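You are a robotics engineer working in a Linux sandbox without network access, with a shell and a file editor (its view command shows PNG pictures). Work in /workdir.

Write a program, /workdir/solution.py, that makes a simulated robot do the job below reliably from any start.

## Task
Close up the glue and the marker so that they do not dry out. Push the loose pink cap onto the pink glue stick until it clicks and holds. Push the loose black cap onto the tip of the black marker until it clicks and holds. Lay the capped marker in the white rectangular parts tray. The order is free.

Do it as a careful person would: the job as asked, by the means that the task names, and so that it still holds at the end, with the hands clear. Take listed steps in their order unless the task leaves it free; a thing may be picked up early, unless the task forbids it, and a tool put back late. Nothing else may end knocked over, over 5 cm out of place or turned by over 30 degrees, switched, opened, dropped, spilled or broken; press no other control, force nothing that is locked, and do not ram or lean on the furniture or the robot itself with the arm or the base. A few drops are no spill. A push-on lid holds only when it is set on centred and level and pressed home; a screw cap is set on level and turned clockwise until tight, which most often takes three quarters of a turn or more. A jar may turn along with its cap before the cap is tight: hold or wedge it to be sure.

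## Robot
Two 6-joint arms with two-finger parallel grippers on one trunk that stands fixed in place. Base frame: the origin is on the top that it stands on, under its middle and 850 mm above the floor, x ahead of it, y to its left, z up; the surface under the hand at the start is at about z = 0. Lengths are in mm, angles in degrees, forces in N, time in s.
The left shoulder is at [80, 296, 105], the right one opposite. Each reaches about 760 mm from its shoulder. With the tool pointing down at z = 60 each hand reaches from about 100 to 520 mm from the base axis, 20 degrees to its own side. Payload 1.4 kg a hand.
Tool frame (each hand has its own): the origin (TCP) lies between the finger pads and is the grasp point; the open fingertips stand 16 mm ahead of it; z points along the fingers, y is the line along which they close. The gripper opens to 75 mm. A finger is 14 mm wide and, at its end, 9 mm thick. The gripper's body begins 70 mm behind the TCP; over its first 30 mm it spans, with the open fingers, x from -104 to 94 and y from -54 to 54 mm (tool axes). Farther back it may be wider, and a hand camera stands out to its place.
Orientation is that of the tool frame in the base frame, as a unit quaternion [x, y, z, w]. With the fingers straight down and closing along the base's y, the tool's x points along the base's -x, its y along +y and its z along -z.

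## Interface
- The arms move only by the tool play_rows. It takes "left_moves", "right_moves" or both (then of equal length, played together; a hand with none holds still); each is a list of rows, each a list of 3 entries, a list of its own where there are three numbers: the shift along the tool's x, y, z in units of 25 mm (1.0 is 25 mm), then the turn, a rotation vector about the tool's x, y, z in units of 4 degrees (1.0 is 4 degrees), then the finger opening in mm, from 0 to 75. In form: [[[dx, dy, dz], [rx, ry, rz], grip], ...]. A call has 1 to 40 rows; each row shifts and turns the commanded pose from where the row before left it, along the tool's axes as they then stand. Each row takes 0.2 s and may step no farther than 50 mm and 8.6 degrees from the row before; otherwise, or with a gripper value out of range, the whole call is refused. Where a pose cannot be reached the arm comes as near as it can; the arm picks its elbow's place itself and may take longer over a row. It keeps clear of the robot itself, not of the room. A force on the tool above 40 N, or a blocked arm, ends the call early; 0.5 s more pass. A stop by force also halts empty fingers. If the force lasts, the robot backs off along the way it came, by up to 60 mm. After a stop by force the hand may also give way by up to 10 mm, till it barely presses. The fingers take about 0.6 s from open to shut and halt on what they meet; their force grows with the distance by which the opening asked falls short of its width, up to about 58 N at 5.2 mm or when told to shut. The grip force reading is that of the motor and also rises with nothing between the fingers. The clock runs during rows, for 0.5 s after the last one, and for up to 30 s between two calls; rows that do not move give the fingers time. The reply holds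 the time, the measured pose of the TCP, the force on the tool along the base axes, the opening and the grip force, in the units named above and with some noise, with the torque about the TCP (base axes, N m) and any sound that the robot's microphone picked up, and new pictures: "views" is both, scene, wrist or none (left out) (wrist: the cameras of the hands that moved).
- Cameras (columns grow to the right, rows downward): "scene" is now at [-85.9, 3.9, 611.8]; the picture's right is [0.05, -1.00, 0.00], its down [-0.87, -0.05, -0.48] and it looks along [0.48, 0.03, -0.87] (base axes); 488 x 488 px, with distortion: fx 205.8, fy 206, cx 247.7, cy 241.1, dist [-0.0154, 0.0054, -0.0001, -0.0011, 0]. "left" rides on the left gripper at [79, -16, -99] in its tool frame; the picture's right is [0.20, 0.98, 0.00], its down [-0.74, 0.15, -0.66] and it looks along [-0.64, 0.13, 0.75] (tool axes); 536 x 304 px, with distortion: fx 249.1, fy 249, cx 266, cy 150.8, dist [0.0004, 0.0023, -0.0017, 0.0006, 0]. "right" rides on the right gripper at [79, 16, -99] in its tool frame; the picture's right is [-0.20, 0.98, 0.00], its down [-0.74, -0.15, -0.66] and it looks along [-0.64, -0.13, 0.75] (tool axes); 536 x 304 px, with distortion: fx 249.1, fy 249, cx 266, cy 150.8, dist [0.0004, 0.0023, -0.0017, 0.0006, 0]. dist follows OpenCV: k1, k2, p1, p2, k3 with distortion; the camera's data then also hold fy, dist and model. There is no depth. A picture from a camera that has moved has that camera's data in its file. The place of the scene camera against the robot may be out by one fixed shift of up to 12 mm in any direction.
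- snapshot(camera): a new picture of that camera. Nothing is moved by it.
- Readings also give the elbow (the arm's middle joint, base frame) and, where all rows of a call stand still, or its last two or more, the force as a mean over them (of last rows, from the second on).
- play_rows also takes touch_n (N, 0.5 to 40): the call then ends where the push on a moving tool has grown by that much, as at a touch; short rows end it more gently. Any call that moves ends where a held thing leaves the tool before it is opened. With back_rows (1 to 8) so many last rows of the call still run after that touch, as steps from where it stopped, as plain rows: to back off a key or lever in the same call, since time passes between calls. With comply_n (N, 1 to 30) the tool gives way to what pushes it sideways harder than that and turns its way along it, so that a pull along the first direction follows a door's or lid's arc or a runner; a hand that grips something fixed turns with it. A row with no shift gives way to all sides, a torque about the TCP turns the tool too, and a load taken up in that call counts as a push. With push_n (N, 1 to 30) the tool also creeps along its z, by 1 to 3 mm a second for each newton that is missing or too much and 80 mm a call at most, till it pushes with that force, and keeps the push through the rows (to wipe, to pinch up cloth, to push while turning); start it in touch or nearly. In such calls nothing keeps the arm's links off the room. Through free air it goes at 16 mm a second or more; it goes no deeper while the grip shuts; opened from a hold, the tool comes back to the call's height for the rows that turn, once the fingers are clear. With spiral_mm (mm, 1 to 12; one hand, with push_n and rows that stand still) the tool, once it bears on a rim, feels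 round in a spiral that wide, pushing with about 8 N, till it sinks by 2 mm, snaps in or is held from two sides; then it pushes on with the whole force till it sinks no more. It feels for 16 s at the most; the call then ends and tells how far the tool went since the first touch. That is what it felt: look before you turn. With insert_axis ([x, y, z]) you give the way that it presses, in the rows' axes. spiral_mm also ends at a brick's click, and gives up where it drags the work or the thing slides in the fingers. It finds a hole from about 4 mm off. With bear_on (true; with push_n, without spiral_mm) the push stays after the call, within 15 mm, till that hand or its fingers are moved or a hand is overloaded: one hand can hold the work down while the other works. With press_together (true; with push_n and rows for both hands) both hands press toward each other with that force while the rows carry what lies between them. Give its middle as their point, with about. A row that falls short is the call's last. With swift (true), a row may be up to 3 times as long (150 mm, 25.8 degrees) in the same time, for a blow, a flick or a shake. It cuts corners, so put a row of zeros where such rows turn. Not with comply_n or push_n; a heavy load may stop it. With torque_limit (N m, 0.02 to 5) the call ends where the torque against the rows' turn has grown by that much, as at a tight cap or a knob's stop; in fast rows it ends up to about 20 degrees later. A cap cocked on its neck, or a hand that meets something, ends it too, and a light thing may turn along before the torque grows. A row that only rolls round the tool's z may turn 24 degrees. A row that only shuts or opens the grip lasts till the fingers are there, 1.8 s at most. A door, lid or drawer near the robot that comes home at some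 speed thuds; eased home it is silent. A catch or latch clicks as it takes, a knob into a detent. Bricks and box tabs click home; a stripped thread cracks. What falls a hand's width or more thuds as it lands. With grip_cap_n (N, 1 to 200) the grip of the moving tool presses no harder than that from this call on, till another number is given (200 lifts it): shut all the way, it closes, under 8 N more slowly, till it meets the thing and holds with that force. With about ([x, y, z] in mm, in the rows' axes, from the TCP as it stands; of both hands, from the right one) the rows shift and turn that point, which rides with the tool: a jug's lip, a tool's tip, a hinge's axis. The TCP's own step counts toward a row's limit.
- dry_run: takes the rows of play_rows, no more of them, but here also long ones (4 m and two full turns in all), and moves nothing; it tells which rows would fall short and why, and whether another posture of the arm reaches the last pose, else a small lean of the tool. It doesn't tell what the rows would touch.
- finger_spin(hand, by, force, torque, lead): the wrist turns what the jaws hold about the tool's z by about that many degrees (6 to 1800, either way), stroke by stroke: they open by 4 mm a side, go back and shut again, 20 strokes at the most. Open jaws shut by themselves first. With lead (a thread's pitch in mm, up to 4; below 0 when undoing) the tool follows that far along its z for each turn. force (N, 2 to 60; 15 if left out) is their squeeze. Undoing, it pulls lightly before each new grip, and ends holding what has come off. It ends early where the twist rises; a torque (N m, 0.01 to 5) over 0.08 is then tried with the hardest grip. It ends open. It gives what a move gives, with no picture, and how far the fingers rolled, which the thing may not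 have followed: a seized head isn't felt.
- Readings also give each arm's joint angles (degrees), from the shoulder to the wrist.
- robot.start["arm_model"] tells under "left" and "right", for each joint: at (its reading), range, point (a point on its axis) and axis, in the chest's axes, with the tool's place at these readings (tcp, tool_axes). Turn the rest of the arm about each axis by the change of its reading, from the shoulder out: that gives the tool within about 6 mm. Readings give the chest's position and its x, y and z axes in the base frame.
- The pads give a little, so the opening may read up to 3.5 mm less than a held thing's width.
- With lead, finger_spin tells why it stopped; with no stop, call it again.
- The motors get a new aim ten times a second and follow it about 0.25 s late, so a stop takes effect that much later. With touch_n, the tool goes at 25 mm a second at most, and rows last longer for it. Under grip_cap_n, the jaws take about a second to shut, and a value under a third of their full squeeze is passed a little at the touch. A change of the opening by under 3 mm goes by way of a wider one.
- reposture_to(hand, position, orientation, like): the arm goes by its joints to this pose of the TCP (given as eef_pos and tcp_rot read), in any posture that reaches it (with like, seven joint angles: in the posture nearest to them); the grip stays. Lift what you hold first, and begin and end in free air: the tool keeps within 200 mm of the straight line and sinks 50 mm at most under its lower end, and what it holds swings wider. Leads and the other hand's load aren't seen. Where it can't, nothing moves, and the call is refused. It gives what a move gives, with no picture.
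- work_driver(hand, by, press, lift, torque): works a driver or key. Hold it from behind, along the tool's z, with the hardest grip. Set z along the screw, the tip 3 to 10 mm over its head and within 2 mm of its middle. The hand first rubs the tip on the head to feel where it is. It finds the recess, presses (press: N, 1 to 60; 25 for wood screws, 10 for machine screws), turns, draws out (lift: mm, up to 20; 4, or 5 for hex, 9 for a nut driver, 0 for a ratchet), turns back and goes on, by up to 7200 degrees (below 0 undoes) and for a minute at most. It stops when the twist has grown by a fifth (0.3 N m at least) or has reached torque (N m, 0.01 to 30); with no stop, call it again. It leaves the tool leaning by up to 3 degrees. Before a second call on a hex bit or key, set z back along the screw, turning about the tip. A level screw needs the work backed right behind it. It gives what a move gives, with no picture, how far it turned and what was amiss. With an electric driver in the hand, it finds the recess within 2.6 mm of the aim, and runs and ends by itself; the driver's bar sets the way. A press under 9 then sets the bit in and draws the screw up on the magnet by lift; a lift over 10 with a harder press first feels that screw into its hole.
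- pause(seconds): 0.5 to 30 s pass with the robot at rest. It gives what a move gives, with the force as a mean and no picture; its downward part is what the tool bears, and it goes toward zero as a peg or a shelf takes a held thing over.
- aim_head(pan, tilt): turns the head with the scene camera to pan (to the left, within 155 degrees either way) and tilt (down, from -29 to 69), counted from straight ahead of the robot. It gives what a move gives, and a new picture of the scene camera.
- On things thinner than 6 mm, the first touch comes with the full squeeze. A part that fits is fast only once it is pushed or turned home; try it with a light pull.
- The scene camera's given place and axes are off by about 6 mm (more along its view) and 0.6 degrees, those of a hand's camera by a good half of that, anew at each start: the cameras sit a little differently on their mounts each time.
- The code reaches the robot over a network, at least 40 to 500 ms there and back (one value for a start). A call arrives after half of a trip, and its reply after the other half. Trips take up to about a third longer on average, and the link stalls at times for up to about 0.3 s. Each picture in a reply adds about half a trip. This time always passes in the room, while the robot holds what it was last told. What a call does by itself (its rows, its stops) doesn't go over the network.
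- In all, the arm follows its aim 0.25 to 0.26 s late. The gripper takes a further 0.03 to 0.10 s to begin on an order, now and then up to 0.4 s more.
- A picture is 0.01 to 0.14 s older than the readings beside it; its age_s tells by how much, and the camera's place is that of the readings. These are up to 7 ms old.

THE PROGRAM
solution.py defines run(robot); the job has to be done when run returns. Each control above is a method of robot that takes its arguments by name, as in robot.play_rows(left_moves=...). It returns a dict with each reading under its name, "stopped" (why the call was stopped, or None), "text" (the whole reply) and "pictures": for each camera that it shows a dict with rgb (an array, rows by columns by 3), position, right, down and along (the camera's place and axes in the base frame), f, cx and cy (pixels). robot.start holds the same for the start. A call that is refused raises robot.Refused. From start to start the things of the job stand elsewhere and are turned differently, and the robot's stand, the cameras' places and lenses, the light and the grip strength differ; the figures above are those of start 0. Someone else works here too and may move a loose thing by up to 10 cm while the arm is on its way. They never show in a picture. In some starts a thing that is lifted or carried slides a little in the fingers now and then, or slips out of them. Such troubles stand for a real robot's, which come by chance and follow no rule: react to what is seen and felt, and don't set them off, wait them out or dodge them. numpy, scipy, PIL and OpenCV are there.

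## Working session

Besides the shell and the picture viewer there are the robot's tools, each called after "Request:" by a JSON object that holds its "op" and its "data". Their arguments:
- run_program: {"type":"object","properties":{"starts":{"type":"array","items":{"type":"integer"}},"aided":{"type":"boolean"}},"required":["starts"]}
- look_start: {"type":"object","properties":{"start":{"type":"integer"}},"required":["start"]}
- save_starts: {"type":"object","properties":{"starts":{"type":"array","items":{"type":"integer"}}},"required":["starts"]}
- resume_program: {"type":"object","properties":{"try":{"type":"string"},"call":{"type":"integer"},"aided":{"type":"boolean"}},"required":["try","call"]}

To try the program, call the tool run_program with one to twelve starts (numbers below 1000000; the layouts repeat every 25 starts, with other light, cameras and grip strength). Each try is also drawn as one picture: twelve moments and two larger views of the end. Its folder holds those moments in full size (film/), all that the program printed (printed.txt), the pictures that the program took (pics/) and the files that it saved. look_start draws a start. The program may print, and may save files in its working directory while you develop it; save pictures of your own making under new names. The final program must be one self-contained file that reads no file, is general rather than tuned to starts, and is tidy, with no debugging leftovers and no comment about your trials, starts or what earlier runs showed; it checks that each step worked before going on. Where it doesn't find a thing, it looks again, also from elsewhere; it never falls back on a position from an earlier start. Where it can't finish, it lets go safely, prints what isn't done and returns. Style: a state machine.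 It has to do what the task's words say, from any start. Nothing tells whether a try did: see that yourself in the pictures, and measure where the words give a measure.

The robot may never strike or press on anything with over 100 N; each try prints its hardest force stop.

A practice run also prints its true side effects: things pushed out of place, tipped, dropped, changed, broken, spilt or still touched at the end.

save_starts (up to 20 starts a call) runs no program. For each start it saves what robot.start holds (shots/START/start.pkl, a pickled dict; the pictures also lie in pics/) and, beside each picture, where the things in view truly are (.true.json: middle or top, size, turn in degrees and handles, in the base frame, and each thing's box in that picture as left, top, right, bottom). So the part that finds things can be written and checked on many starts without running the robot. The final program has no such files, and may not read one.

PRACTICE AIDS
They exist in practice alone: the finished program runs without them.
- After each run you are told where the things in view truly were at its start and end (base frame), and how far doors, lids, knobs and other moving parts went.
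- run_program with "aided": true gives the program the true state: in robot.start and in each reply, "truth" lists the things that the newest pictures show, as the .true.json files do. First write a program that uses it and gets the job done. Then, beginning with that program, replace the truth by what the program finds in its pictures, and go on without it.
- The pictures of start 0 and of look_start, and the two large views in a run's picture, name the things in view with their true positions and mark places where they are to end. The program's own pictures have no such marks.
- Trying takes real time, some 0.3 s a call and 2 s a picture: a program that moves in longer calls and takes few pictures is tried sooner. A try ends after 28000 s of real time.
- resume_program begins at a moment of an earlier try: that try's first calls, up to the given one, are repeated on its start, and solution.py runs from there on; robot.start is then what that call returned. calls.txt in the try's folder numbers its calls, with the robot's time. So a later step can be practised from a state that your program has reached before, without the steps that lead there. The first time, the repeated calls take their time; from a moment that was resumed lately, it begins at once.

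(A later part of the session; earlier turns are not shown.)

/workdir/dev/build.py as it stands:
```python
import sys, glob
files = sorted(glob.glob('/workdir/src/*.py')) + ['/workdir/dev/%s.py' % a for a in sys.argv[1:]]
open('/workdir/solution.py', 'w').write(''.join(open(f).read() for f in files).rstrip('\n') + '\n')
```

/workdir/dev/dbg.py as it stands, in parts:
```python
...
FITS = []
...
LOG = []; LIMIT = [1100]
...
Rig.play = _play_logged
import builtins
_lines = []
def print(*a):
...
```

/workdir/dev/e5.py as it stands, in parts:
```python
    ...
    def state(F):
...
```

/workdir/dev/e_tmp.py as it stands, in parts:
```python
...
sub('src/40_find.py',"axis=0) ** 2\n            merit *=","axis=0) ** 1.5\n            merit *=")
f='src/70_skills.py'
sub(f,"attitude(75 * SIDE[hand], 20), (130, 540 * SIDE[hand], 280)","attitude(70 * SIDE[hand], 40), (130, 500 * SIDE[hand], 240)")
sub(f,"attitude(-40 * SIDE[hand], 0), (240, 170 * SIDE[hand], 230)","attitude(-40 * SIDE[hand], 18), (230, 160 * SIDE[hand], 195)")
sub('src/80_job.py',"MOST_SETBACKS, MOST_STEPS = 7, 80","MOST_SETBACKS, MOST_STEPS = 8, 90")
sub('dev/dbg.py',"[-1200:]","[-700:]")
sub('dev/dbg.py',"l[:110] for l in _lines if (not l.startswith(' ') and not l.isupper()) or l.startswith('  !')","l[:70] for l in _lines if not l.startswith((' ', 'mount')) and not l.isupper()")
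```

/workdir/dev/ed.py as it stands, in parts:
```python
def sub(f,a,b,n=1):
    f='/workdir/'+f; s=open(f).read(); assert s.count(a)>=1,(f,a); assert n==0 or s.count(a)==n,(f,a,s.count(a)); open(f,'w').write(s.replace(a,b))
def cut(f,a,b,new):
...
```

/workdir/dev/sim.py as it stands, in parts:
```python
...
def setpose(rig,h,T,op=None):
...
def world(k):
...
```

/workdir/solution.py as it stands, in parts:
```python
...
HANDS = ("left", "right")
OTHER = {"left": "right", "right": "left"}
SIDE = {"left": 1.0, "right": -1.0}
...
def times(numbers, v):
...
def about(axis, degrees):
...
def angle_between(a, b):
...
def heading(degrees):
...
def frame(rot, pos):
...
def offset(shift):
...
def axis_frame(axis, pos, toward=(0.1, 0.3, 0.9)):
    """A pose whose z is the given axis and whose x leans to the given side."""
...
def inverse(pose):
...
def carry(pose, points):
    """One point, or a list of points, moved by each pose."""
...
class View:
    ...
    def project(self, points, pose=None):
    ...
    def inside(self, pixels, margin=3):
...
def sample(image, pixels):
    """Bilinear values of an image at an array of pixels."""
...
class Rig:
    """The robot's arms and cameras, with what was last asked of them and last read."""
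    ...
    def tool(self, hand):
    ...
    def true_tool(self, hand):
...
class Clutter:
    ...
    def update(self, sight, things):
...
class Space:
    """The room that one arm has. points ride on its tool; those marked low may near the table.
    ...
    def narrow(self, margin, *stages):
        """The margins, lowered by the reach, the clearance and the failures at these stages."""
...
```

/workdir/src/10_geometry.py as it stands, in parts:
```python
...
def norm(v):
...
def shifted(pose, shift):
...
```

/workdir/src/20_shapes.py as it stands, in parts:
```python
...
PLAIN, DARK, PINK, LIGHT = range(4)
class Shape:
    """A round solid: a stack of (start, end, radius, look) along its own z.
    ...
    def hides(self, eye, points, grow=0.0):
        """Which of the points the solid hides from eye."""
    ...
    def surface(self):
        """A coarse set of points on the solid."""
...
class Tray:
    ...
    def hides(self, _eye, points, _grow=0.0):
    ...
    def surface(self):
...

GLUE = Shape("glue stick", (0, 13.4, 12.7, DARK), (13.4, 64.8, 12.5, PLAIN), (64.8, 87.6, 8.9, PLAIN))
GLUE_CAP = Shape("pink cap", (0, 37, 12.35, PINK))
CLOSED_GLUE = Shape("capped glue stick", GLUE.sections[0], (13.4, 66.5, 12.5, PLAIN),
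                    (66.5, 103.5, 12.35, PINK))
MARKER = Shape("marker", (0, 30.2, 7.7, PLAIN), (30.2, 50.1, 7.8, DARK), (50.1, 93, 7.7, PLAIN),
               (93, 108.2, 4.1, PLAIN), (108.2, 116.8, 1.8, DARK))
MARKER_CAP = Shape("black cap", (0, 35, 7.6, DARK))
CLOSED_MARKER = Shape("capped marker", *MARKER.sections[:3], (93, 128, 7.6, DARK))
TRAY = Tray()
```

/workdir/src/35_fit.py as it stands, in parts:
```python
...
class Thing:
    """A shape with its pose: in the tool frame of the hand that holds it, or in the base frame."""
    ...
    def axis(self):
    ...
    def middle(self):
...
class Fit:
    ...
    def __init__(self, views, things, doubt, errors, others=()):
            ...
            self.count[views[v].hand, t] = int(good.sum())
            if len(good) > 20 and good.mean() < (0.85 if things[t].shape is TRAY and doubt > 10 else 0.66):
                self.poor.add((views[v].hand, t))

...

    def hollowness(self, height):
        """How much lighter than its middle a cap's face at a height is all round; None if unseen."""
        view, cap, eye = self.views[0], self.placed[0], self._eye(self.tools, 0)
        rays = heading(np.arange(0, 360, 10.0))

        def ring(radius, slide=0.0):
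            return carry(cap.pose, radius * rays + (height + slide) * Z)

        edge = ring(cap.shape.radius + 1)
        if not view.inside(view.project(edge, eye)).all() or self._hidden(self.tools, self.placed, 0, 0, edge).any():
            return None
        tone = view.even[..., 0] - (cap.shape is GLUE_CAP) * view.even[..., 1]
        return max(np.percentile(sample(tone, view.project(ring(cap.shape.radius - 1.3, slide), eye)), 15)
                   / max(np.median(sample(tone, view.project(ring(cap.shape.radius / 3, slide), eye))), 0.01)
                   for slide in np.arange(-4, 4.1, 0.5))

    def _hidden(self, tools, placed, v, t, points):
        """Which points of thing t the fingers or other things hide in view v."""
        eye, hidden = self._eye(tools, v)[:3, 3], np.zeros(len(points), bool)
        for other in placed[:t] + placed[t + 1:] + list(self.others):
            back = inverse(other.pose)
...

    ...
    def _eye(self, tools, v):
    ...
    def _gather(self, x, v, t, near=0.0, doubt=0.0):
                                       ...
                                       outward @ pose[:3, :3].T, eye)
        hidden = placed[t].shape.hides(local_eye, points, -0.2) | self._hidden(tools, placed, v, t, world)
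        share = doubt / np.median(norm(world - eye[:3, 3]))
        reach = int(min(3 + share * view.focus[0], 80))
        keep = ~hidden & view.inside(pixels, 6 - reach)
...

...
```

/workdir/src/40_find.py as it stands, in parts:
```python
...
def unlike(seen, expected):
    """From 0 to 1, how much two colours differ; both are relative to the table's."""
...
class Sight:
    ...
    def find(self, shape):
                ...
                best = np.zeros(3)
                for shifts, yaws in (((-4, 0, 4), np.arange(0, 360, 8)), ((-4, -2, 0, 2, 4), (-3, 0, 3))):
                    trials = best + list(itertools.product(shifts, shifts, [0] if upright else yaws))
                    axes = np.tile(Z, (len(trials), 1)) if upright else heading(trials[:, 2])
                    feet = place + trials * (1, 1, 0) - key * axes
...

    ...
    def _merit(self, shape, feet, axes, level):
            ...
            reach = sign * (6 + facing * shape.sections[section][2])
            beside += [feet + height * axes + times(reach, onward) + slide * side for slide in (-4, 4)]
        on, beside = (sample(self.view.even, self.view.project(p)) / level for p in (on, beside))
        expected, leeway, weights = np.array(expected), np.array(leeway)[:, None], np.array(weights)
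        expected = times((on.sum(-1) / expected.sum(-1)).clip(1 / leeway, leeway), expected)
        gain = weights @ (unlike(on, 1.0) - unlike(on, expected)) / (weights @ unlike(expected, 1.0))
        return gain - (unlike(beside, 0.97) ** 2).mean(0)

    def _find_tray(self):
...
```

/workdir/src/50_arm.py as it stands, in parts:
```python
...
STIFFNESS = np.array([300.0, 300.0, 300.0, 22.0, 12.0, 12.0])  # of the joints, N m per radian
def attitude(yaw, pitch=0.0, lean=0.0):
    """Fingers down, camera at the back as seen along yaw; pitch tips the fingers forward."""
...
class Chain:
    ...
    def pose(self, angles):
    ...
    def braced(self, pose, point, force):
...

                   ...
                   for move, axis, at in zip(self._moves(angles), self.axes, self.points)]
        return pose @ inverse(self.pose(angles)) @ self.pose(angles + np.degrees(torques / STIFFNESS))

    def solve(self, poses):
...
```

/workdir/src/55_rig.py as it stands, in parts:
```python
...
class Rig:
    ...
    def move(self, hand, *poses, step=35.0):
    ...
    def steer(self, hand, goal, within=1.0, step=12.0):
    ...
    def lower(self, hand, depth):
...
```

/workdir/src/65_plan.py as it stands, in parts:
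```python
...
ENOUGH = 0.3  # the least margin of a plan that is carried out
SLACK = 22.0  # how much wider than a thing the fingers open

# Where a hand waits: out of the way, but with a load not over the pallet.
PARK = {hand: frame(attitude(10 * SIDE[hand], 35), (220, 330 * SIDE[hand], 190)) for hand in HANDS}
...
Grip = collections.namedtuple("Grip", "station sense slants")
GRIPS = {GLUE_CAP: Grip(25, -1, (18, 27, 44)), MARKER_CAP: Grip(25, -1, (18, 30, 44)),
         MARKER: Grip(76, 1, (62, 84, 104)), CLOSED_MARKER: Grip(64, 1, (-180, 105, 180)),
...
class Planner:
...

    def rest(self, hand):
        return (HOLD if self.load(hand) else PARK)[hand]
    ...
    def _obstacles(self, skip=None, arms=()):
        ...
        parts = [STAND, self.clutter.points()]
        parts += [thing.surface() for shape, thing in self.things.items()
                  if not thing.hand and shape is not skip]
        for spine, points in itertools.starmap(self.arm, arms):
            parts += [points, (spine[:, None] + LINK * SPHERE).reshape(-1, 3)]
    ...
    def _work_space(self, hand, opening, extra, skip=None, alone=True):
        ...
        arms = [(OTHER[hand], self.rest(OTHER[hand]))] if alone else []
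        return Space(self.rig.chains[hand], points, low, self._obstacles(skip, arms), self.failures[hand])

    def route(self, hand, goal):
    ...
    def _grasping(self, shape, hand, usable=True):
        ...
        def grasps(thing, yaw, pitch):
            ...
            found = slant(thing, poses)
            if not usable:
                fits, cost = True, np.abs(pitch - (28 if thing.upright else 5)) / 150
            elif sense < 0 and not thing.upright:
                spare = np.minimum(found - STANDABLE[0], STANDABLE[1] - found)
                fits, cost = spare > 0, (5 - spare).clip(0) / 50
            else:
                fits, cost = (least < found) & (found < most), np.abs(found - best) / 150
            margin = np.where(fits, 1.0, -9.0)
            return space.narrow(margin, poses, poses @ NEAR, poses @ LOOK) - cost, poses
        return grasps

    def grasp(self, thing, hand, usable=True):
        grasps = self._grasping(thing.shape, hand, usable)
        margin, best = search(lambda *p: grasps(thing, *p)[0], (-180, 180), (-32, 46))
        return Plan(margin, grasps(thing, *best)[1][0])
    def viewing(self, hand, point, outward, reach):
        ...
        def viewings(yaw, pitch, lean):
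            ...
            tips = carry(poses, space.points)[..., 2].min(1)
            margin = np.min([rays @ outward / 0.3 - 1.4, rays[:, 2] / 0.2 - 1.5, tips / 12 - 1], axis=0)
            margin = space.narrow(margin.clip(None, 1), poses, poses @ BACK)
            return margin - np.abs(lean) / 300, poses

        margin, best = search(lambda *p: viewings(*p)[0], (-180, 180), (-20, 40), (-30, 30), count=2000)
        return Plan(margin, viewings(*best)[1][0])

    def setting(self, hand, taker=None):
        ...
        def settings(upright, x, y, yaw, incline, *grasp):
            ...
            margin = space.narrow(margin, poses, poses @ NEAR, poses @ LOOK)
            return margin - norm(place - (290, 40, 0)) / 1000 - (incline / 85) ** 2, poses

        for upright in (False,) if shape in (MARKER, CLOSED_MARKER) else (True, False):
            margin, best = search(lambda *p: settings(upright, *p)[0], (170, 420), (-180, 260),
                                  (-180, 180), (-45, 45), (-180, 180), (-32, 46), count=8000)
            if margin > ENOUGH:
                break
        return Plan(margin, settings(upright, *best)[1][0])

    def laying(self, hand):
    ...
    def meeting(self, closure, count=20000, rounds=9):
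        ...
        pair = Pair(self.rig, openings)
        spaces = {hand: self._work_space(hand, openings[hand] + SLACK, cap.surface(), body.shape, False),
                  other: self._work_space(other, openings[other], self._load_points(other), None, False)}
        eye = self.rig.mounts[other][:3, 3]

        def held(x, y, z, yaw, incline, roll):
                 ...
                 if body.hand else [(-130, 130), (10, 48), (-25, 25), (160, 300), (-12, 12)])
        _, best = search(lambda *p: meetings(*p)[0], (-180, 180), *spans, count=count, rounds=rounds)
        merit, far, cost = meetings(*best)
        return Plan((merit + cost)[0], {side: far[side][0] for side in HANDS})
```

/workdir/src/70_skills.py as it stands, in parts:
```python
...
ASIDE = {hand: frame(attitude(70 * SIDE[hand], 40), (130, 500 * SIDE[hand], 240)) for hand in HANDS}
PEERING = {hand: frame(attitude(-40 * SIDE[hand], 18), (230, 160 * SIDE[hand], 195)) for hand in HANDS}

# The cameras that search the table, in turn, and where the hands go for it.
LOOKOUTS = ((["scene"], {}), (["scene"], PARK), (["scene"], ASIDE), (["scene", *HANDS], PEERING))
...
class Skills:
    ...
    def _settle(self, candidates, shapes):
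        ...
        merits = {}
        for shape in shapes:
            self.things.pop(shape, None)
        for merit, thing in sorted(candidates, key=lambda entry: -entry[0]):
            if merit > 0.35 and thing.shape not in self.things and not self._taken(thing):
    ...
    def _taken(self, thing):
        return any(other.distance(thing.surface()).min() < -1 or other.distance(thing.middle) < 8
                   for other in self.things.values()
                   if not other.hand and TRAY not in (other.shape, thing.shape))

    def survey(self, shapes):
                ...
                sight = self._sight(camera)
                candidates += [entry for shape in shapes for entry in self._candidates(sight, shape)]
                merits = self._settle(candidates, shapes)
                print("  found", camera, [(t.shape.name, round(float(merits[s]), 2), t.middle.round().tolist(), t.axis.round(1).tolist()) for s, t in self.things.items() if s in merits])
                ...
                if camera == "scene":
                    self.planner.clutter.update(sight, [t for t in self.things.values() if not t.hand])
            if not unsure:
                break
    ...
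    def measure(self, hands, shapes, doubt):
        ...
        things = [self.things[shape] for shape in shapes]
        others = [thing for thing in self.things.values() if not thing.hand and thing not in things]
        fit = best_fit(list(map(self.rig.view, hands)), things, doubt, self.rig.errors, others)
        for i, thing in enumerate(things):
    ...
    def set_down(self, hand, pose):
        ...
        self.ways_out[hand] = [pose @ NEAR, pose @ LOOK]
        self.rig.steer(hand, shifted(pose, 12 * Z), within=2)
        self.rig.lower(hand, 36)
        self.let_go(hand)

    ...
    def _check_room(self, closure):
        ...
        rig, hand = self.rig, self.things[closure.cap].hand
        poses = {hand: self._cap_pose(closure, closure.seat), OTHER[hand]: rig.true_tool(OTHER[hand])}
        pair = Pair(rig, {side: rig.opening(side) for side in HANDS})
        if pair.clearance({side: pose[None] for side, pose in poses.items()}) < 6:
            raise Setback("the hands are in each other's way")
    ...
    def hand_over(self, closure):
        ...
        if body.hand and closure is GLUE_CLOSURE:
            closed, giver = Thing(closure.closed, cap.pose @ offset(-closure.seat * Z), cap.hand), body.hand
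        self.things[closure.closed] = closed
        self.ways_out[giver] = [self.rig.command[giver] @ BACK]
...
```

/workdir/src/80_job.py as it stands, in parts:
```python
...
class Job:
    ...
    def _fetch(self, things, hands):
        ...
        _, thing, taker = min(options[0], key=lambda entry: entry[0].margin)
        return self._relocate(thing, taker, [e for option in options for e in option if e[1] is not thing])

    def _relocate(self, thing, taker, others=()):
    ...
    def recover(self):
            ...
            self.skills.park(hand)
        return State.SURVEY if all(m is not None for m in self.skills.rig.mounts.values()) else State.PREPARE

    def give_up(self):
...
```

```bash
cd /workdir; cat runs/025_start23/printed.txt | cut -c1-600; grep -il "dropped" runs/*/printed.txt runs/*/calls.txt | head; cd dev; python tr.py 025 23 v | grep -v "^EXAMINE\|^PICK | #" | cut -c1-260 | tail -14; python tr.py 025 23 | tail -22 | cut -c1-220
```

```text
the right hand | PICK: the black cap is not where it was expec | PICK: the black cap is not where it was expec | PICK: the black cap is not where it was expec | PICK: the black cap is not where it was expec | PICK: the black cap is not where it was expec | PICK: the pink cap is not in the right hand | forced drop pink cap [ 324. -111.  154.] | MEET: the pink cap is not in the right hand | end DONE

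PREPARE <s pc1.01(272,-139) bc0.87(325,191) gs0.69(335,-128) mk0.65(291,129 ax0.0,1.0)> | plan [(0.93,mk,left),(1.0,bc,right)]
MEET | plan 0.84 [([255.,28.,95.]),([172.,14.,155.])] [31,92] | forced drop bc [188. 41. 147.] | ! 90.0 [thud] | !! bc is not in the right hand RECOVER <s bc0.86(57,47)>
SET_DOWN | plan 0.8 [257. 50. 23.] l0.4/1.2 l-0.1/2.0 l0.6/0.8 l0.1/0.8 l0.2/0.4 l0.5/2.0 l1.2/1.2 l2.2/3.3 l3.7/6.6 RECOVER <s bc1.00(255,62)>
SET_DOWN | plan 0.86 [281. 31. 39.] l0.6/0.6 l1.2/1.4 l0.3/2.2 l0.8/1.4 l0.8/1.8 l1.0/2.3 l0.8/1.6 l0.4/2.6 l0.4/1.7 l0.5/2.0 l1.7/2.2 RECOVER <s bc1.06(283,53)>
MEET | plan 0.94 [([310.,-53.,91.]),([202.,-70.,117.])] [31,92] | #164 l1:90/114 r0:1.00/31 r1:40/4 l0:00/0 | M[158.9 1.7 1.3] | #165 l1:92/117 r0:1.00/31 r1:84/43 l0:00/0 | M[169.9 17.5 4.7] | #166 l1:93/118 r0:1.00/31 r1:89/76 l0:1.00/21 | M[125.7 5.5 2.2] S
LAY | plan 0.95 [539. 108. 28.] | #181 l1:91/106 l0:71/117 | #182 l1:91/106 l0:71/117 | #183 l1:91/106 l0:71/117 | #184 l1:91/106 l0:89/148 | #185 l1:92/107 l0:74/108 l-0.9/1.2 l-0.5/3.3 | #186 l0:78/150 l1:88/203 | spare 7.0 | reach [right,left] | plan [(1.0,
SET_DOWN | plan 0.67 [259. 16. 22.] l0.1/1.8 l0.0/1.7 l-0.4/1.8 l-0.2/0.2 l0.1/0.8 l1.0/3.7 l2.7/9.4 l3.9/12.0 RECOVER <s pc0.96(261,27)>
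SET_DOWN | plan 0.42 [293. 40. 33.] l0.6/0.7 l1.8/1.7 l1.9/1.5 l2.0/0.4 l1.8/0.8 l2.7/0.3 l2.3/2.9 l3.9/3.8 RECOVER <s pc1.03(282,49)>
MEET | plan 1.0 [([243.,-74.,141.]),([ 334.,-132.,163.])] [31] | forced drop pc [ 324. -111. 154.] | ! 1206.2 [thud] | !! pc is not in the right hand RECOVER <s pc0.64(320,-101)>
MEET | plan 1.0 [([240.,-91.,137.]),([ 334.,-131.,161.])] [38] | #253 r0:78/38 l1:89/131 r1:64/9 l0:1.00/43 | M[139.1 6.8 4.6] | #254 r0:85/41 l1:82/120 r1:57/47 l0:95/41 | #255 r0:85/41 l1:82/120 r1:57/47 l0:95/41 | M[112.1 3.8 4.8] SLIDE_ON | #256 r0:86/42 l
PICK #132
SET_DOWN | plan 0.8 [257. 50. 23.] RECOVER <s bc1.00(255,62)>
EXAMINE | hollow 142 35 3.32 | hollow 144 0.0 1.41 #144 | plan [(0.53,bc,right)]
PICK #148
SET_DOWN | plan 0.86 [281. 31. 39.] RECOVER <s bc1.06(283,53)>
EXAMINE | hollow 158 35 0.97 #158 | plan [(1.0,bc,right)]
PICK #163
MEET | plan 0.94 [([310.,-53.,91.]),([202.,-70.,117.])] [31,92] #166 SLIDE_ON #179 PRESS | ! 768.6 [snap] #180
LAY | plan 0.95 [539. 108. 28.] | spare 7.0 #186 | plan [(1.0,pc,right)]
PICK | !! pc is not in the right hand #189 RECOVER <s CM0.84(541,95 ax0.3,1.0)>
EXAMINE | hollow 199 37 0.85 | hollow 201 0.0 1.26 #201 | plan [(-1.18,pc,right)] | plan [(-4.23,pc,left)] | anyhow 0.9 pc right
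PICK #206
SET_DOWN | plan 0.67 [259. 16. 22.] RECOVER <s pc0.96(261,27)>
EXAMINE | hollow 216 37 1.24 | hollow 218 0.0 0.82 #218 | plan [(0.82,pc,right)]
PICK #223
SET_DOWN | plan 0.42 [293. 40. 33.] RECOVER <s pc1.03(282,49)>
EXAMINE | hollow 233 37 0.93 #233 | plan [(1.0,pc,right)]
PICK #238
MEET | plan 1.0 [([243.,-74.,141.]),([ 334.,-132.,163.])] [31] | forced drop pc [ 324. -111. 154.] | ! 1206.2 [thud] | !! pc is not in the right hand RECOVER <s pc0.64(320,-101)>
EXAMINE | hollow 248 37 0.91 #248 | plan [(0.37,pc,right)]
PICK #252
MEET | plan 1.0 [([240.,-91.,137.]),([ 334.,-131.,161.])] [38] #255 SLIDE_ON #270 PRESS | ! 1344.9 [snap] #271 RECOVER <s CG0.79(345,-126)> | end DONE
```

```bash
cd /workdir; cp -r src bak/src_026; cd dev; cat ed.py; cat > /tmp/e.py <<'E'
from ed import *
P,S,J,R='src/65_plan.py','src/70_skills.py','src/80_job.py','src/55_rig.py'
# black cap may be used at steeper slants
sub(P,'MARKER_CAP: Grip(25, -1, (18, 30, 44))','MARKER_CAP: Grip(25, -1, (18, 30, 70))')
sub(P,'''            if not usable:
                fits, cost = True, np.abs(pitch - (28 if thing.upright else 5)) / 150
            elif sense < 0 and not thing.upright:
                spare = np.minimum(found - STANDABLE[0], STANDABLE[1] - found)
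                fits, cost = spare > 0, (5 - spare).clip(0) / 50
            else:
                fits, cost = (least < found) & (found < most), np.abs(found - best) / 150
''','''            fits, cost = (least < found) & (found < most), np.abs(found - best) / 150
            if not usable:
                fits, cost = True, np.abs(pitch - (28 if thing.upright else 5)) / 150
            elif sense < 0 and not thing.upright:
                spare = np.minimum(found - STANDABLE[0], STANDABLE[1] - found)
                cost = np.where(fits, cost / 2, 0.2 + (5 - spare).clip(0) / 50)
                fits |= spare > 0
''')
# keep away from what may topple
sub(P,'''        parts += [thing.surface() for shape, thing in self.things.items()
                  if not thing.hand and shape is not skip]
''','''        for shape, thing in self.things.items():
            if not thing.hand and shape is not skip:
                parts.append(thing.surface())
                if shape in (GLUE, CLOSED_GLUE):
                    parts.append((thing.surface()[:, None] + BERTH * SPHERE[::5]).reshape(-1, 3))
''')
sub(P,'''SLACK = 22.0  # how much wider than a thing the fingers open
''','''SLACK = 22.0  # how much wider than a thing the fingers open
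BERTH = 8.0  # the extra room that is left round the glue stick, which topples easily
''')
sub(P,'''            return margin - norm(place - (290, 40, 0)) / 1000 - (incline / 85) ** 2, poses

        for upright in (False,) if shape in (MARKER, CLOSED_MARKER) else (True, False):
            margin, best = search(lambda *p: settings(upright, *p)[0], (170, 420), (-180, 260),
                                  (-180, 180), (-45, 45), (-180, 180), (-32, 46), count=8000)
            if margin > ENOUGH:
                break
        return Plan(margin, settings(upright, *best)[1][0])
''','''            crowding = (140 - nearest(space.tree, place[:, None], 140)) / 150
            cost = crowding + norm(place - (290, 40, 0)) / 1200 + (incline / 85) ** 2
            return margin - cost, poses, cost

        for upright in (False,) if shape in (MARKER, CLOSED_MARKER) else (True, False):
            _, best = search(lambda *p: settings(upright, *p)[0], (170, 420), (-180, 260),
                             (-180, 180), (-45, 45), (-180, 180), (-32, 46), count=8000)
            merit, poses, cost = settings(upright, *best)
            if merit + cost > 1.5 * ENOUGH:
                break
        return Plan((merit + cost)[0], poses[0])
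''')
sub(S,'''        self.rig.steer(hand, shifted(pose, 12 * Z), within=2)
        self.rig.lower(hand, 36)
''','''        self.rig.steer(hand, shifted(pose, 22 * Z), within=2)
        self.rig.move(hand, shifted(self.rig.command[hand], -8 * Z))
        self.rig.lower(hand, 38)
''')
# no debugging output in the program itself
import re
for f in (S,J,R):
    t=open('/workdir/'+f).read()
    t=re.sub(r'^ *(m = self._mouth\(closure\); )?print\(("mount"|"  |state.name\)|"end").*\n','',t,flags=re.M)
    open('/workdir/'+f,'w').write(t)
E
PYTHONPATH=. python /tmp/e.py; grep -n "print(" ../src/*.py; awk 'length>100{print FILENAME": "FNR": "length}' ../src/*.py
```

```text
def sub(f,a,b,n=1):
    f='/workdir/'+f; s=open(f).read(); assert s.count(a)>=1,(f,a); assert n==0 or s.count(a)==n,(f,a,s.count(a)); open(f,'w').write(s.replace(a,b))
def cut(f,a,b,new):
    f='/workdir/'+f; s=open(f).read(); i=s.index(a); j=s.index(b,i) if b else len(s); open(f,'w').write(s[:i]+new+s[j:])
../src/80_job.py:28:                print(f"{state.name}: {why}")
../src/80_job.py:209:            print(f"Not done: the {closure.cap.name} is not on the {closure.body.name}.")
../src/80_job.py:211:            print("Not done: the capped marker was not seen to lie in the tray.")
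../src/80_job.py:213:            print("Not done: the capped glue stick was not seen to stand on the table.")
../src/20_shapes.py: 123: 102
../src/35_fit.py: 92: 107
../src/35_fit.py: 102: 101
../src/35_fit.py: 110: 117
../src/35_fit.py: 113: 106
../src/35_fit.py: 114: 109
../src/35_fit.py: 147: 106
../src/40_find.py: 47: 106
../src/40_find.py: 48: 101
../src/40_find.py: 91: 103
../src/40_find.py: 95: 101
../src/50_arm.py: 67: 102
../src/65_plan.py: 104: 106
../src/65_plan.py: 184: 104
../src/65_plan.py: 188: 104
../src/65_plan.py: 268: 105
../src/65_plan.py: 269: 105
../src/65_plan.py: 304: 101
../src/70_skills.py: 6: 103
../src/70_skills.py: 87: 101
../src/70_skills.py: 91: 103
../src/70_skills.py: 297: 102
../src/70_skills.py: 386: 108
../src/80_job.py: 120: 107
../src/80_job.py: 201: 109
```

```bash
cd /workdir/dev; cat > /tmp/e.py <<'E'
from ed import *
sub('src/20_shapes.py','''GLUE = Shape("glue stick", (0, 13.4, 12.7, DARK), (13.4, 64.8, 12.5, PLAIN), (64.8, 87.6, 8.9, PLAIN))''',
'''GLUE = Shape("glue stick", (0, 13.4, 12.7, DARK), (13.4, 64.8, 12.5, PLAIN),
             (64.8, 87.6, 8.9, PLAIN))''')
F='src/35_fit.py'
sub(F,'''            if len(good) > 20 and good.mean() < (0.85 if things[t].shape is TRAY and doubt > 10 else 0.66):
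''','''            wanted = 0.85 if things[t].shape is TRAY and doubt > 10 else 0.66
            if len(good) > 20 and good.mean() < wanted:
''')
cut(F,'    def hollowness','    def _hidden','''    def hollowness(self, height):
        """How much lighter than its middle a cap's end is all round; None if it is not seen."""
        view, cap, eye = self.views[0], self.placed[0], self._eye(self.tools, 0)
        tone = view.even[..., 0] - (cap.shape is GLUE_CAP) * view.even[..., 1]

        def ring(radius, slide=0.0):
            return carry(cap.pose, radius * heading(np.arange(0, 360, 10.0)) + (height + slide) * Z)

        def contrast(slide):
            rim, core = (sample(tone, view.project(ring(radius, slide), eye))
                         for radius in (cap.shape.radius - 1.3, cap.shape.radius / 3))
            return np.percentile(rim, 15) / max(np.median(core), 0.01)

        edge = ring(cap.shape.radius + 1)
        hidden = self._hidden(self.tools, self.placed, 0, 0, edge)
        if hidden.any() or not view.inside(view.project(edge, eye)).all():
            return None
        return max(map(contrast, np.arange(-4, 4.1, 0.5)))

''')
sub(F,'''        hidden = placed[t].shape.hides(local_eye, points, -0.2) | self._hidden(tools, placed, v, t, world)
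''','''        hidden = placed[t].shape.hides(local_eye, points, -0.2)
        hidden |= self._hidden(tools, placed, v, t, world)
''')
F='src/40_find.py'
sub(F,'''                for shifts, yaws in (((-4, 0, 4), np.arange(0, 360, 8)), ((-4, -2, 0, 2, 4), (-3, 0, 3))):
                    trials = best + list(itertools.product(shifts, shifts, [0] if upright else yaws))
''','''                for shifts, yaws in (((-4, 0, 4), range(0, 360, 8)), (range(-4, 5, 2), (-3, 0, 3))):
                    yaws = [0] if upright else yaws
                    trials = best + list(itertools.product(shifts, shifts, yaws))
''')
sub(F,'''            beside += [feet + height * axes + times(reach, onward) + slide * side for slide in (-4, 4)]
''','''            beyond = feet + height * axes + times(reach, onward)
            beside += [beyond - 4 * side, beyond + 4 * side]
''')
sub(F,'''        gain = weights @ (unlike(on, 1.0) - unlike(on, expected)) / (weights @ unlike(expected, 1.0))
        return gain - (unlike(beside, 0.97) ** 2).mean(0)
''','''        gain = weights @ (unlike(on, 1.0) - unlike(on, expected))
        return gain / (weights @ unlike(expected, 1.0)) - (unlike(beside, 0.97) ** 2).mean(0)
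''')
sub('src/50_arm.py','''        return pose @ inverse(self.pose(angles)) @ self.pose(angles + np.degrees(torques / STIFFNESS))
''','''        strained = angles + np.degrees(torques / STIFFNESS)
        return pose @ inverse(self.pose(angles)) @ self.pose(strained)
''')
F='src/65_plan.py'
sub(F,'''        return Space(self.rig.chains[hand], points, low, self._obstacles(skip, arms), self.failures[hand])
''','''        obstacles = self._obstacles(skip, arms)
        return Space(self.rig.chains[hand], points, low, obstacles, self.failures[hand])
''')
sub(F,'''            margin = np.min([rays @ outward / 0.3 - 1.4, rays[:, 2] / 0.2 - 1.5, tips / 12 - 1], axis=0)
            margin = space.narrow(margin.clip(None, 1), poses, poses @ BACK)
''','''            margins = [rays @ outward / 0.3 - 1.4, rays[:, 2] / 0.2 - 1.5, tips / 12 - 1]
            margin = space.narrow(np.min(margins, axis=0).clip(None, 1), poses, poses @ BACK)
''')
sub(F,'''        margin, best = search(lambda *p: viewings(*p)[0], (-180, 180), (-20, 40), (-30, 30), count=2000)
''','''        margin, best = search(lambda *p: viewings(*p)[0], (-180, 180), (-20, 40), (-30, 30),
                              count=2000)
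''')
sub(F,'''        spaces = {hand: self._work_space(hand, openings[hand] + SLACK, cap.surface(), body.shape, False),
                  other: self._work_space(other, openings[other], self._load_points(other), None, False)}
''','''        spaces = {
            hand: self._work_space(hand, openings[hand] + SLACK, cap.surface(), body.shape, False),
            other: self._work_space(other, openings[other], self._load_points(other), None, False)}
''')
sub(F,'''        _, best = search(lambda *p: meetings(*p)[0], (-180, 180), *spans, count=count, rounds=rounds)
''','''        _, best = search(lambda *p: meetings(*p)[0], (-180, 180), *spans,
                         count=count, rounds=rounds)
''')
F='src/70_skills.py'
sub(F,'''PEERING = {hand: frame(attitude(-40 * SIDE[hand], 18), (230, 160 * SIDE[hand], 195)) for hand in HANDS}
''','''PEERING = {hand: frame(attitude(-40 * SIDE[hand], 18), (230, 160 * SIDE[hand], 195))
           for hand in HANDS}
''')
sub(F,'''                candidates += [entry for shape in shapes for entry in self._candidates(sight, shape)]
''','''                for shape in shapes:
                    candidates += self._candidates(sight, shape)
''')
sub(F,'''                    self.planner.clutter.update(sight, [t for t in self.things.values() if not t.hand])
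''','''                    self.planner.clutter.update(sight, self.planner.on_table())
''')
sub(F,'''        others = [thing for thing in self.things.values() if not thing.hand and thing not in things]
''','''        others = [thing for thing in self.planner.on_table() if thing not in things]
''')
sub(F,'''                   for other in self.things.values()
                   if not other.hand and TRAY not in (other.shape, thing.shape))''','''                   for other in self.planner.on_table() if TRAY not in (other.shape, thing.shape))''')
sub(F,'''        poses = {hand: self._cap_pose(closure, closure.seat), OTHER[hand]: rig.true_tool(OTHER[hand])}
''','''        poses = {hand: self._cap_pose(closure, closure.seat),
                 OTHER[hand]: rig.true_tool(OTHER[hand])}
''')
sub(F,'''            closed, giver = Thing(closure.closed, cap.pose @ offset(-closure.seat * Z), cap.hand), body.hand
''','''            closed = Thing(closure.closed, cap.pose @ offset(-closure.seat * Z), cap.hand)
            giver = body.hand
''')
F='src/65_plan.py'
sub(F,'''    def rest(self, hand):''','''    def on_table(self):
        return [thing for thing in self.things.values() if not thing.hand]

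    def rest(self, hand):''')
sub(F,'''        for shape, thing in self.things.items():
            if not thing.hand and shape is not skip:
                parts.append(thing.surface())
                if shape in (GLUE, CLOSED_GLUE):
''','''        for thing in self.on_table():
            if thing.shape is not skip:
                parts.append(thing.surface())
                if thing.shape in (GLUE, CLOSED_GLUE):
''')
F='src/80_job.py'
sub(F,'''        return self._relocate(thing, taker, [e for option in options for e in option if e[1] is not thing])
''','''        others = [entry for option in options for entry in option if entry[1] is not thing]
        return self._relocate(thing, taker, others)
''')
sub(F,'''        return State.SURVEY if all(m is not None for m in self.skills.rig.mounts.values()) else State.PREPARE
''','''        calibrated = all(mount is not None for mount in self.skills.rig.mounts.values())
        return State.SURVEY if calibrated else State.PREPARE
''')
sub('dev/dbg.py','import builtins\n','''def _after(cls, name, note):
    f = getattr(cls, name)
    def g(self, *a, **k):
        out = f(self, *a, **k); note(self, out, *a, **k); return out
    setattr(cls, name, g)
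def _before(cls, name, note):
    f = getattr(cls, name)
    def g(self, *a, **k):
        note(self, *a, **k); return f(self, *a, **k)
    setattr(cls, name, g)
for _s in State:
    if _s is not State.DONE: _before(Job, _s.name.lower(), lambda self, n=_s.name: print(n))
CAM = ['']
_before(Skills, '_sight', lambda self, c: CAM.__setitem__(0, c))
_after(Skills, '_settle', lambda self, m, *a: print("  found", CAM[0], [(t.shape.name, round(float(m[s]), 2), t.middle.round().tolist(), t.axis.round(1).tolist()) for s, t in self.things.items() if s in m]))
_after(Planner, 'grasp', lambda self, p, t, h, usable=True: print('  plan' if usable else '  anyhow', round(float(p.margin), 2), t.shape.name, h[0], 's%d' % slant(t, p.pose)))
_after(Planner, 'setting', lambda self, p, h, *a: print('  plan', round(float(p.margin), 2), p.pose[:3, 3].round(), 'tilt', angle_between((p.pose @ self.load(h).pose)[:3, 2], Z).round(), 's%d' % slant(self.load(h), np.eye(4))))
_after(Planner, 'laying', lambda self, p, h: print('  plan', round(float(p.margin), 2), p.pose[:3, 3].round()))
_after(Planner, 'meeting', lambda self, p, c, **k: print('  reach' if k else '  plan', round(float(p.margin), 2), [q[:3, 3].round() for q in p.pose.values()], [round(float(slant(self.things[s], np.eye(4)))) for s in c[:2] if self.things[s].hand]))
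def _m(self, c):
    m = self._mouth(c); return np.round([m[0], norm(m[1]), m[2]], 1)
_after(Skills, '_gauge', lambda self, n, c, *a: print('  mouth', _m(self, c)))
_after(Skills, '_nudge', lambda self, n, c, *a: print('  creep', *_m(self, c)[:2]))
_after(Skills, '_ease', lambda self, n, g: print('  press', self.rig.clicked, [self.rig.reply[h + '_wrist_force'] for h in g]))
_after(Fit, 'hollowness', lambda self, v, h: print('  hollow', len(FITS) - 1, h, round(v or 0, 2)))
_after(Job, 'lay', lambda self, s: s is State.CHOOSE and print('  spare', round(float(self._spare_in_tray()), 1)))
_after(Job, 'run', lambda self, _: print('end', 'DONE' if len(self.closures) == 2 else 'FAILED', 't%d' % self.skills.rig.reply['time_s']))
_lower = Rig.lower
def _lower_logged(self, hand, depth):
    n, z = len(LOG), self.tool(hand)[2, 3]; _lower(self, hand, depth)
    for r, _, _ in LOG[n:]:
        print('  lower', round(z - r[hand + '_eef_pos'][2], 1), r[hand + '_wrist_force'][2]); z = r[hand + '_eef_pos'][2]
Rig.lower = _lower_logged
import builtins
''')
E
PYTHONPATH=. python /tmp/e.py; awk 'length>100{print FILENAME": "FNR": "length}' ../src/*.py; python build.py dbg; python -c "import ast;ast.parse(open('/workdir/solution.py').read())"; sed -n 18,30p ../src/70_skills.py
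cat > t51.py <<'E'
from sim import *
for k in map(int,sys.argv[1:]):
    rig,things,P,S,T=world(k)
    for h in HANDS: setpose(rig,h,PARK[h])
    o='%d stick %s'%(k,things[GLUE].middle[:2].round())
    for sh,h in ((MARKER,'left'),(MARKER_CAP,'right'),(GLUE_CAP,'right')):
        p=P.grasp(things[sh],h); o+=' | %.2f s%.0f'%(p.margin,slant(things[sh],p.pose))
    del things[MARKER],things[MARKER_CAP]
    mouth = about(Y, 30) @ Z
    things[GLUE_CAP] = Thing(GLUE_CAP, axis_frame(-mouth, 8 * Z + 25 * mouth, Y), 'right')
    print(o,'meet %.2f'%P.meeting(GLUE_CLOSURE).margin,flush=True)
E
export OMP_NUM_THREADS=1; python t51.py $(seq 0 12) > /tmp/a.txt & python t51.py $(seq 13 24) > /tmp/b.txt; wait; cat /tmp/a.txt /tmp/b.txt
```

```text
    def __init__(self, robot):
        self.rig = Rig(robot)
        self.things = {}
        self.planner = Planner(self.rig, self.things, Clutter())
        self.ways_out = {}  # for a hand at work, the pose to which it can back off
        self.misses = []  # look-alikes, and finds that a hand's camera did not bear out
        self.last_places = {}  # where each thing was last seen from close by, or held

    # -- seeing

    def calibrate(self):
        """Find each hand camera's place on its tool from pictures of its fingers."""
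        rig = self.rig
0 stick [336.  17.] | 0.90 s98 | 1.00 s30 | 1.00 s27 meet 1.00
1 stick [197.  53.] | 0.91 s98 | 0.80 s39 | 1.00 s27 meet 1.00
2 stick [291.  39.] | 0.65 s104 | 1.00 s30 | 1.00 s27 meet 1.00
3 stick [282. -82.] | 0.93 s94 | 1.00 s30 | 1.00 s27 meet 1.00
4 stick [159.  36.] | 0.93 s94 | 1.00 s30 | 1.00 s27 meet 1.00
5 stick [182. -41.] | 0.93 s94 | 0.90 s30 | 1.00 s27 meet 1.00
6 stick [303. -30.] | 0.93 s94 | 1.00 s30 | 1.00 s27 meet 1.00
7 stick [201.  16.] | 0.93 s94 | 1.00 s30 | 1.00 s27 meet 1.00
8 stick [309.  33.] | 0.91 s98 | 0.80 s39 | 1.00 s27 meet 1.00
9 stick [320.  62.] | 0.91 s98 | 0.80 s39 | 1.00 s27 meet 1.00
10 stick [ 162. -138.] | 0.93 s94 | 1.00 s30 | 0.94 s18 meet 1.00
11 stick [157.  -8.] | 0.93 s94 | 1.00 s30 | 1.00 s27 meet 1.00
12 stick [ 315. -115.] | 0.93 s94 | 1.00 s30 | 0.82 s36 meet 1.00
13 stick [283.  -2.] | 0.93 s95 | 1.00 s30 | 1.00 s27 meet 1.00
14 stick [217. -98.] | 0.93 s94 | 1.00 s30 | 1.00 s27 meet 1.00
15 stick [ 348. -103.] | 0.93 s94 | 1.00 s30 | 1.00 s27 meet 1.00
16 stick [167.  -6.] | 0.91 s98 | 0.80 s39 | 1.00 s27 meet 1.00
17 stick [345.  61.] | 0.42 s104 | 1.00 s30 | 1.00 s27 meet 1.00
18 stick [202. -58.] | 0.93 s94 | 1.00 s30 | 1.00 s27 meet 1.00
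19 stick [ 309. -183.] | 0.93 s94 | 1.00 s30 | 0.85 s35 meet 1.00
20 stick [ 279. -244.] | 0.93 s94 | 1.00 s30 | 0.40 s32 meet 1.00
21 stick [238.   4.] | 0.93 s94 | 1.00 s30 | 1.00 s27 meet 1.00
22 stick [ 188. -102.] | 0.93 s94 | 1.00 s30 | 0.99 s26 meet 1.00
23 stick [ 340. -129.] | 0.93 s94 | 1.00 s30 | 1.00 s27 meet 1.00
24 stick [187.  53.] | 0.93 s94 | 1.00 s30 | 1.00 s27 meet 1.00
```

```bash
cd /workdir/dev; python mkdrop.py 27:b 33:b 34:b 35:bp; python build.py dbg drop
```

```text
(no output)
```

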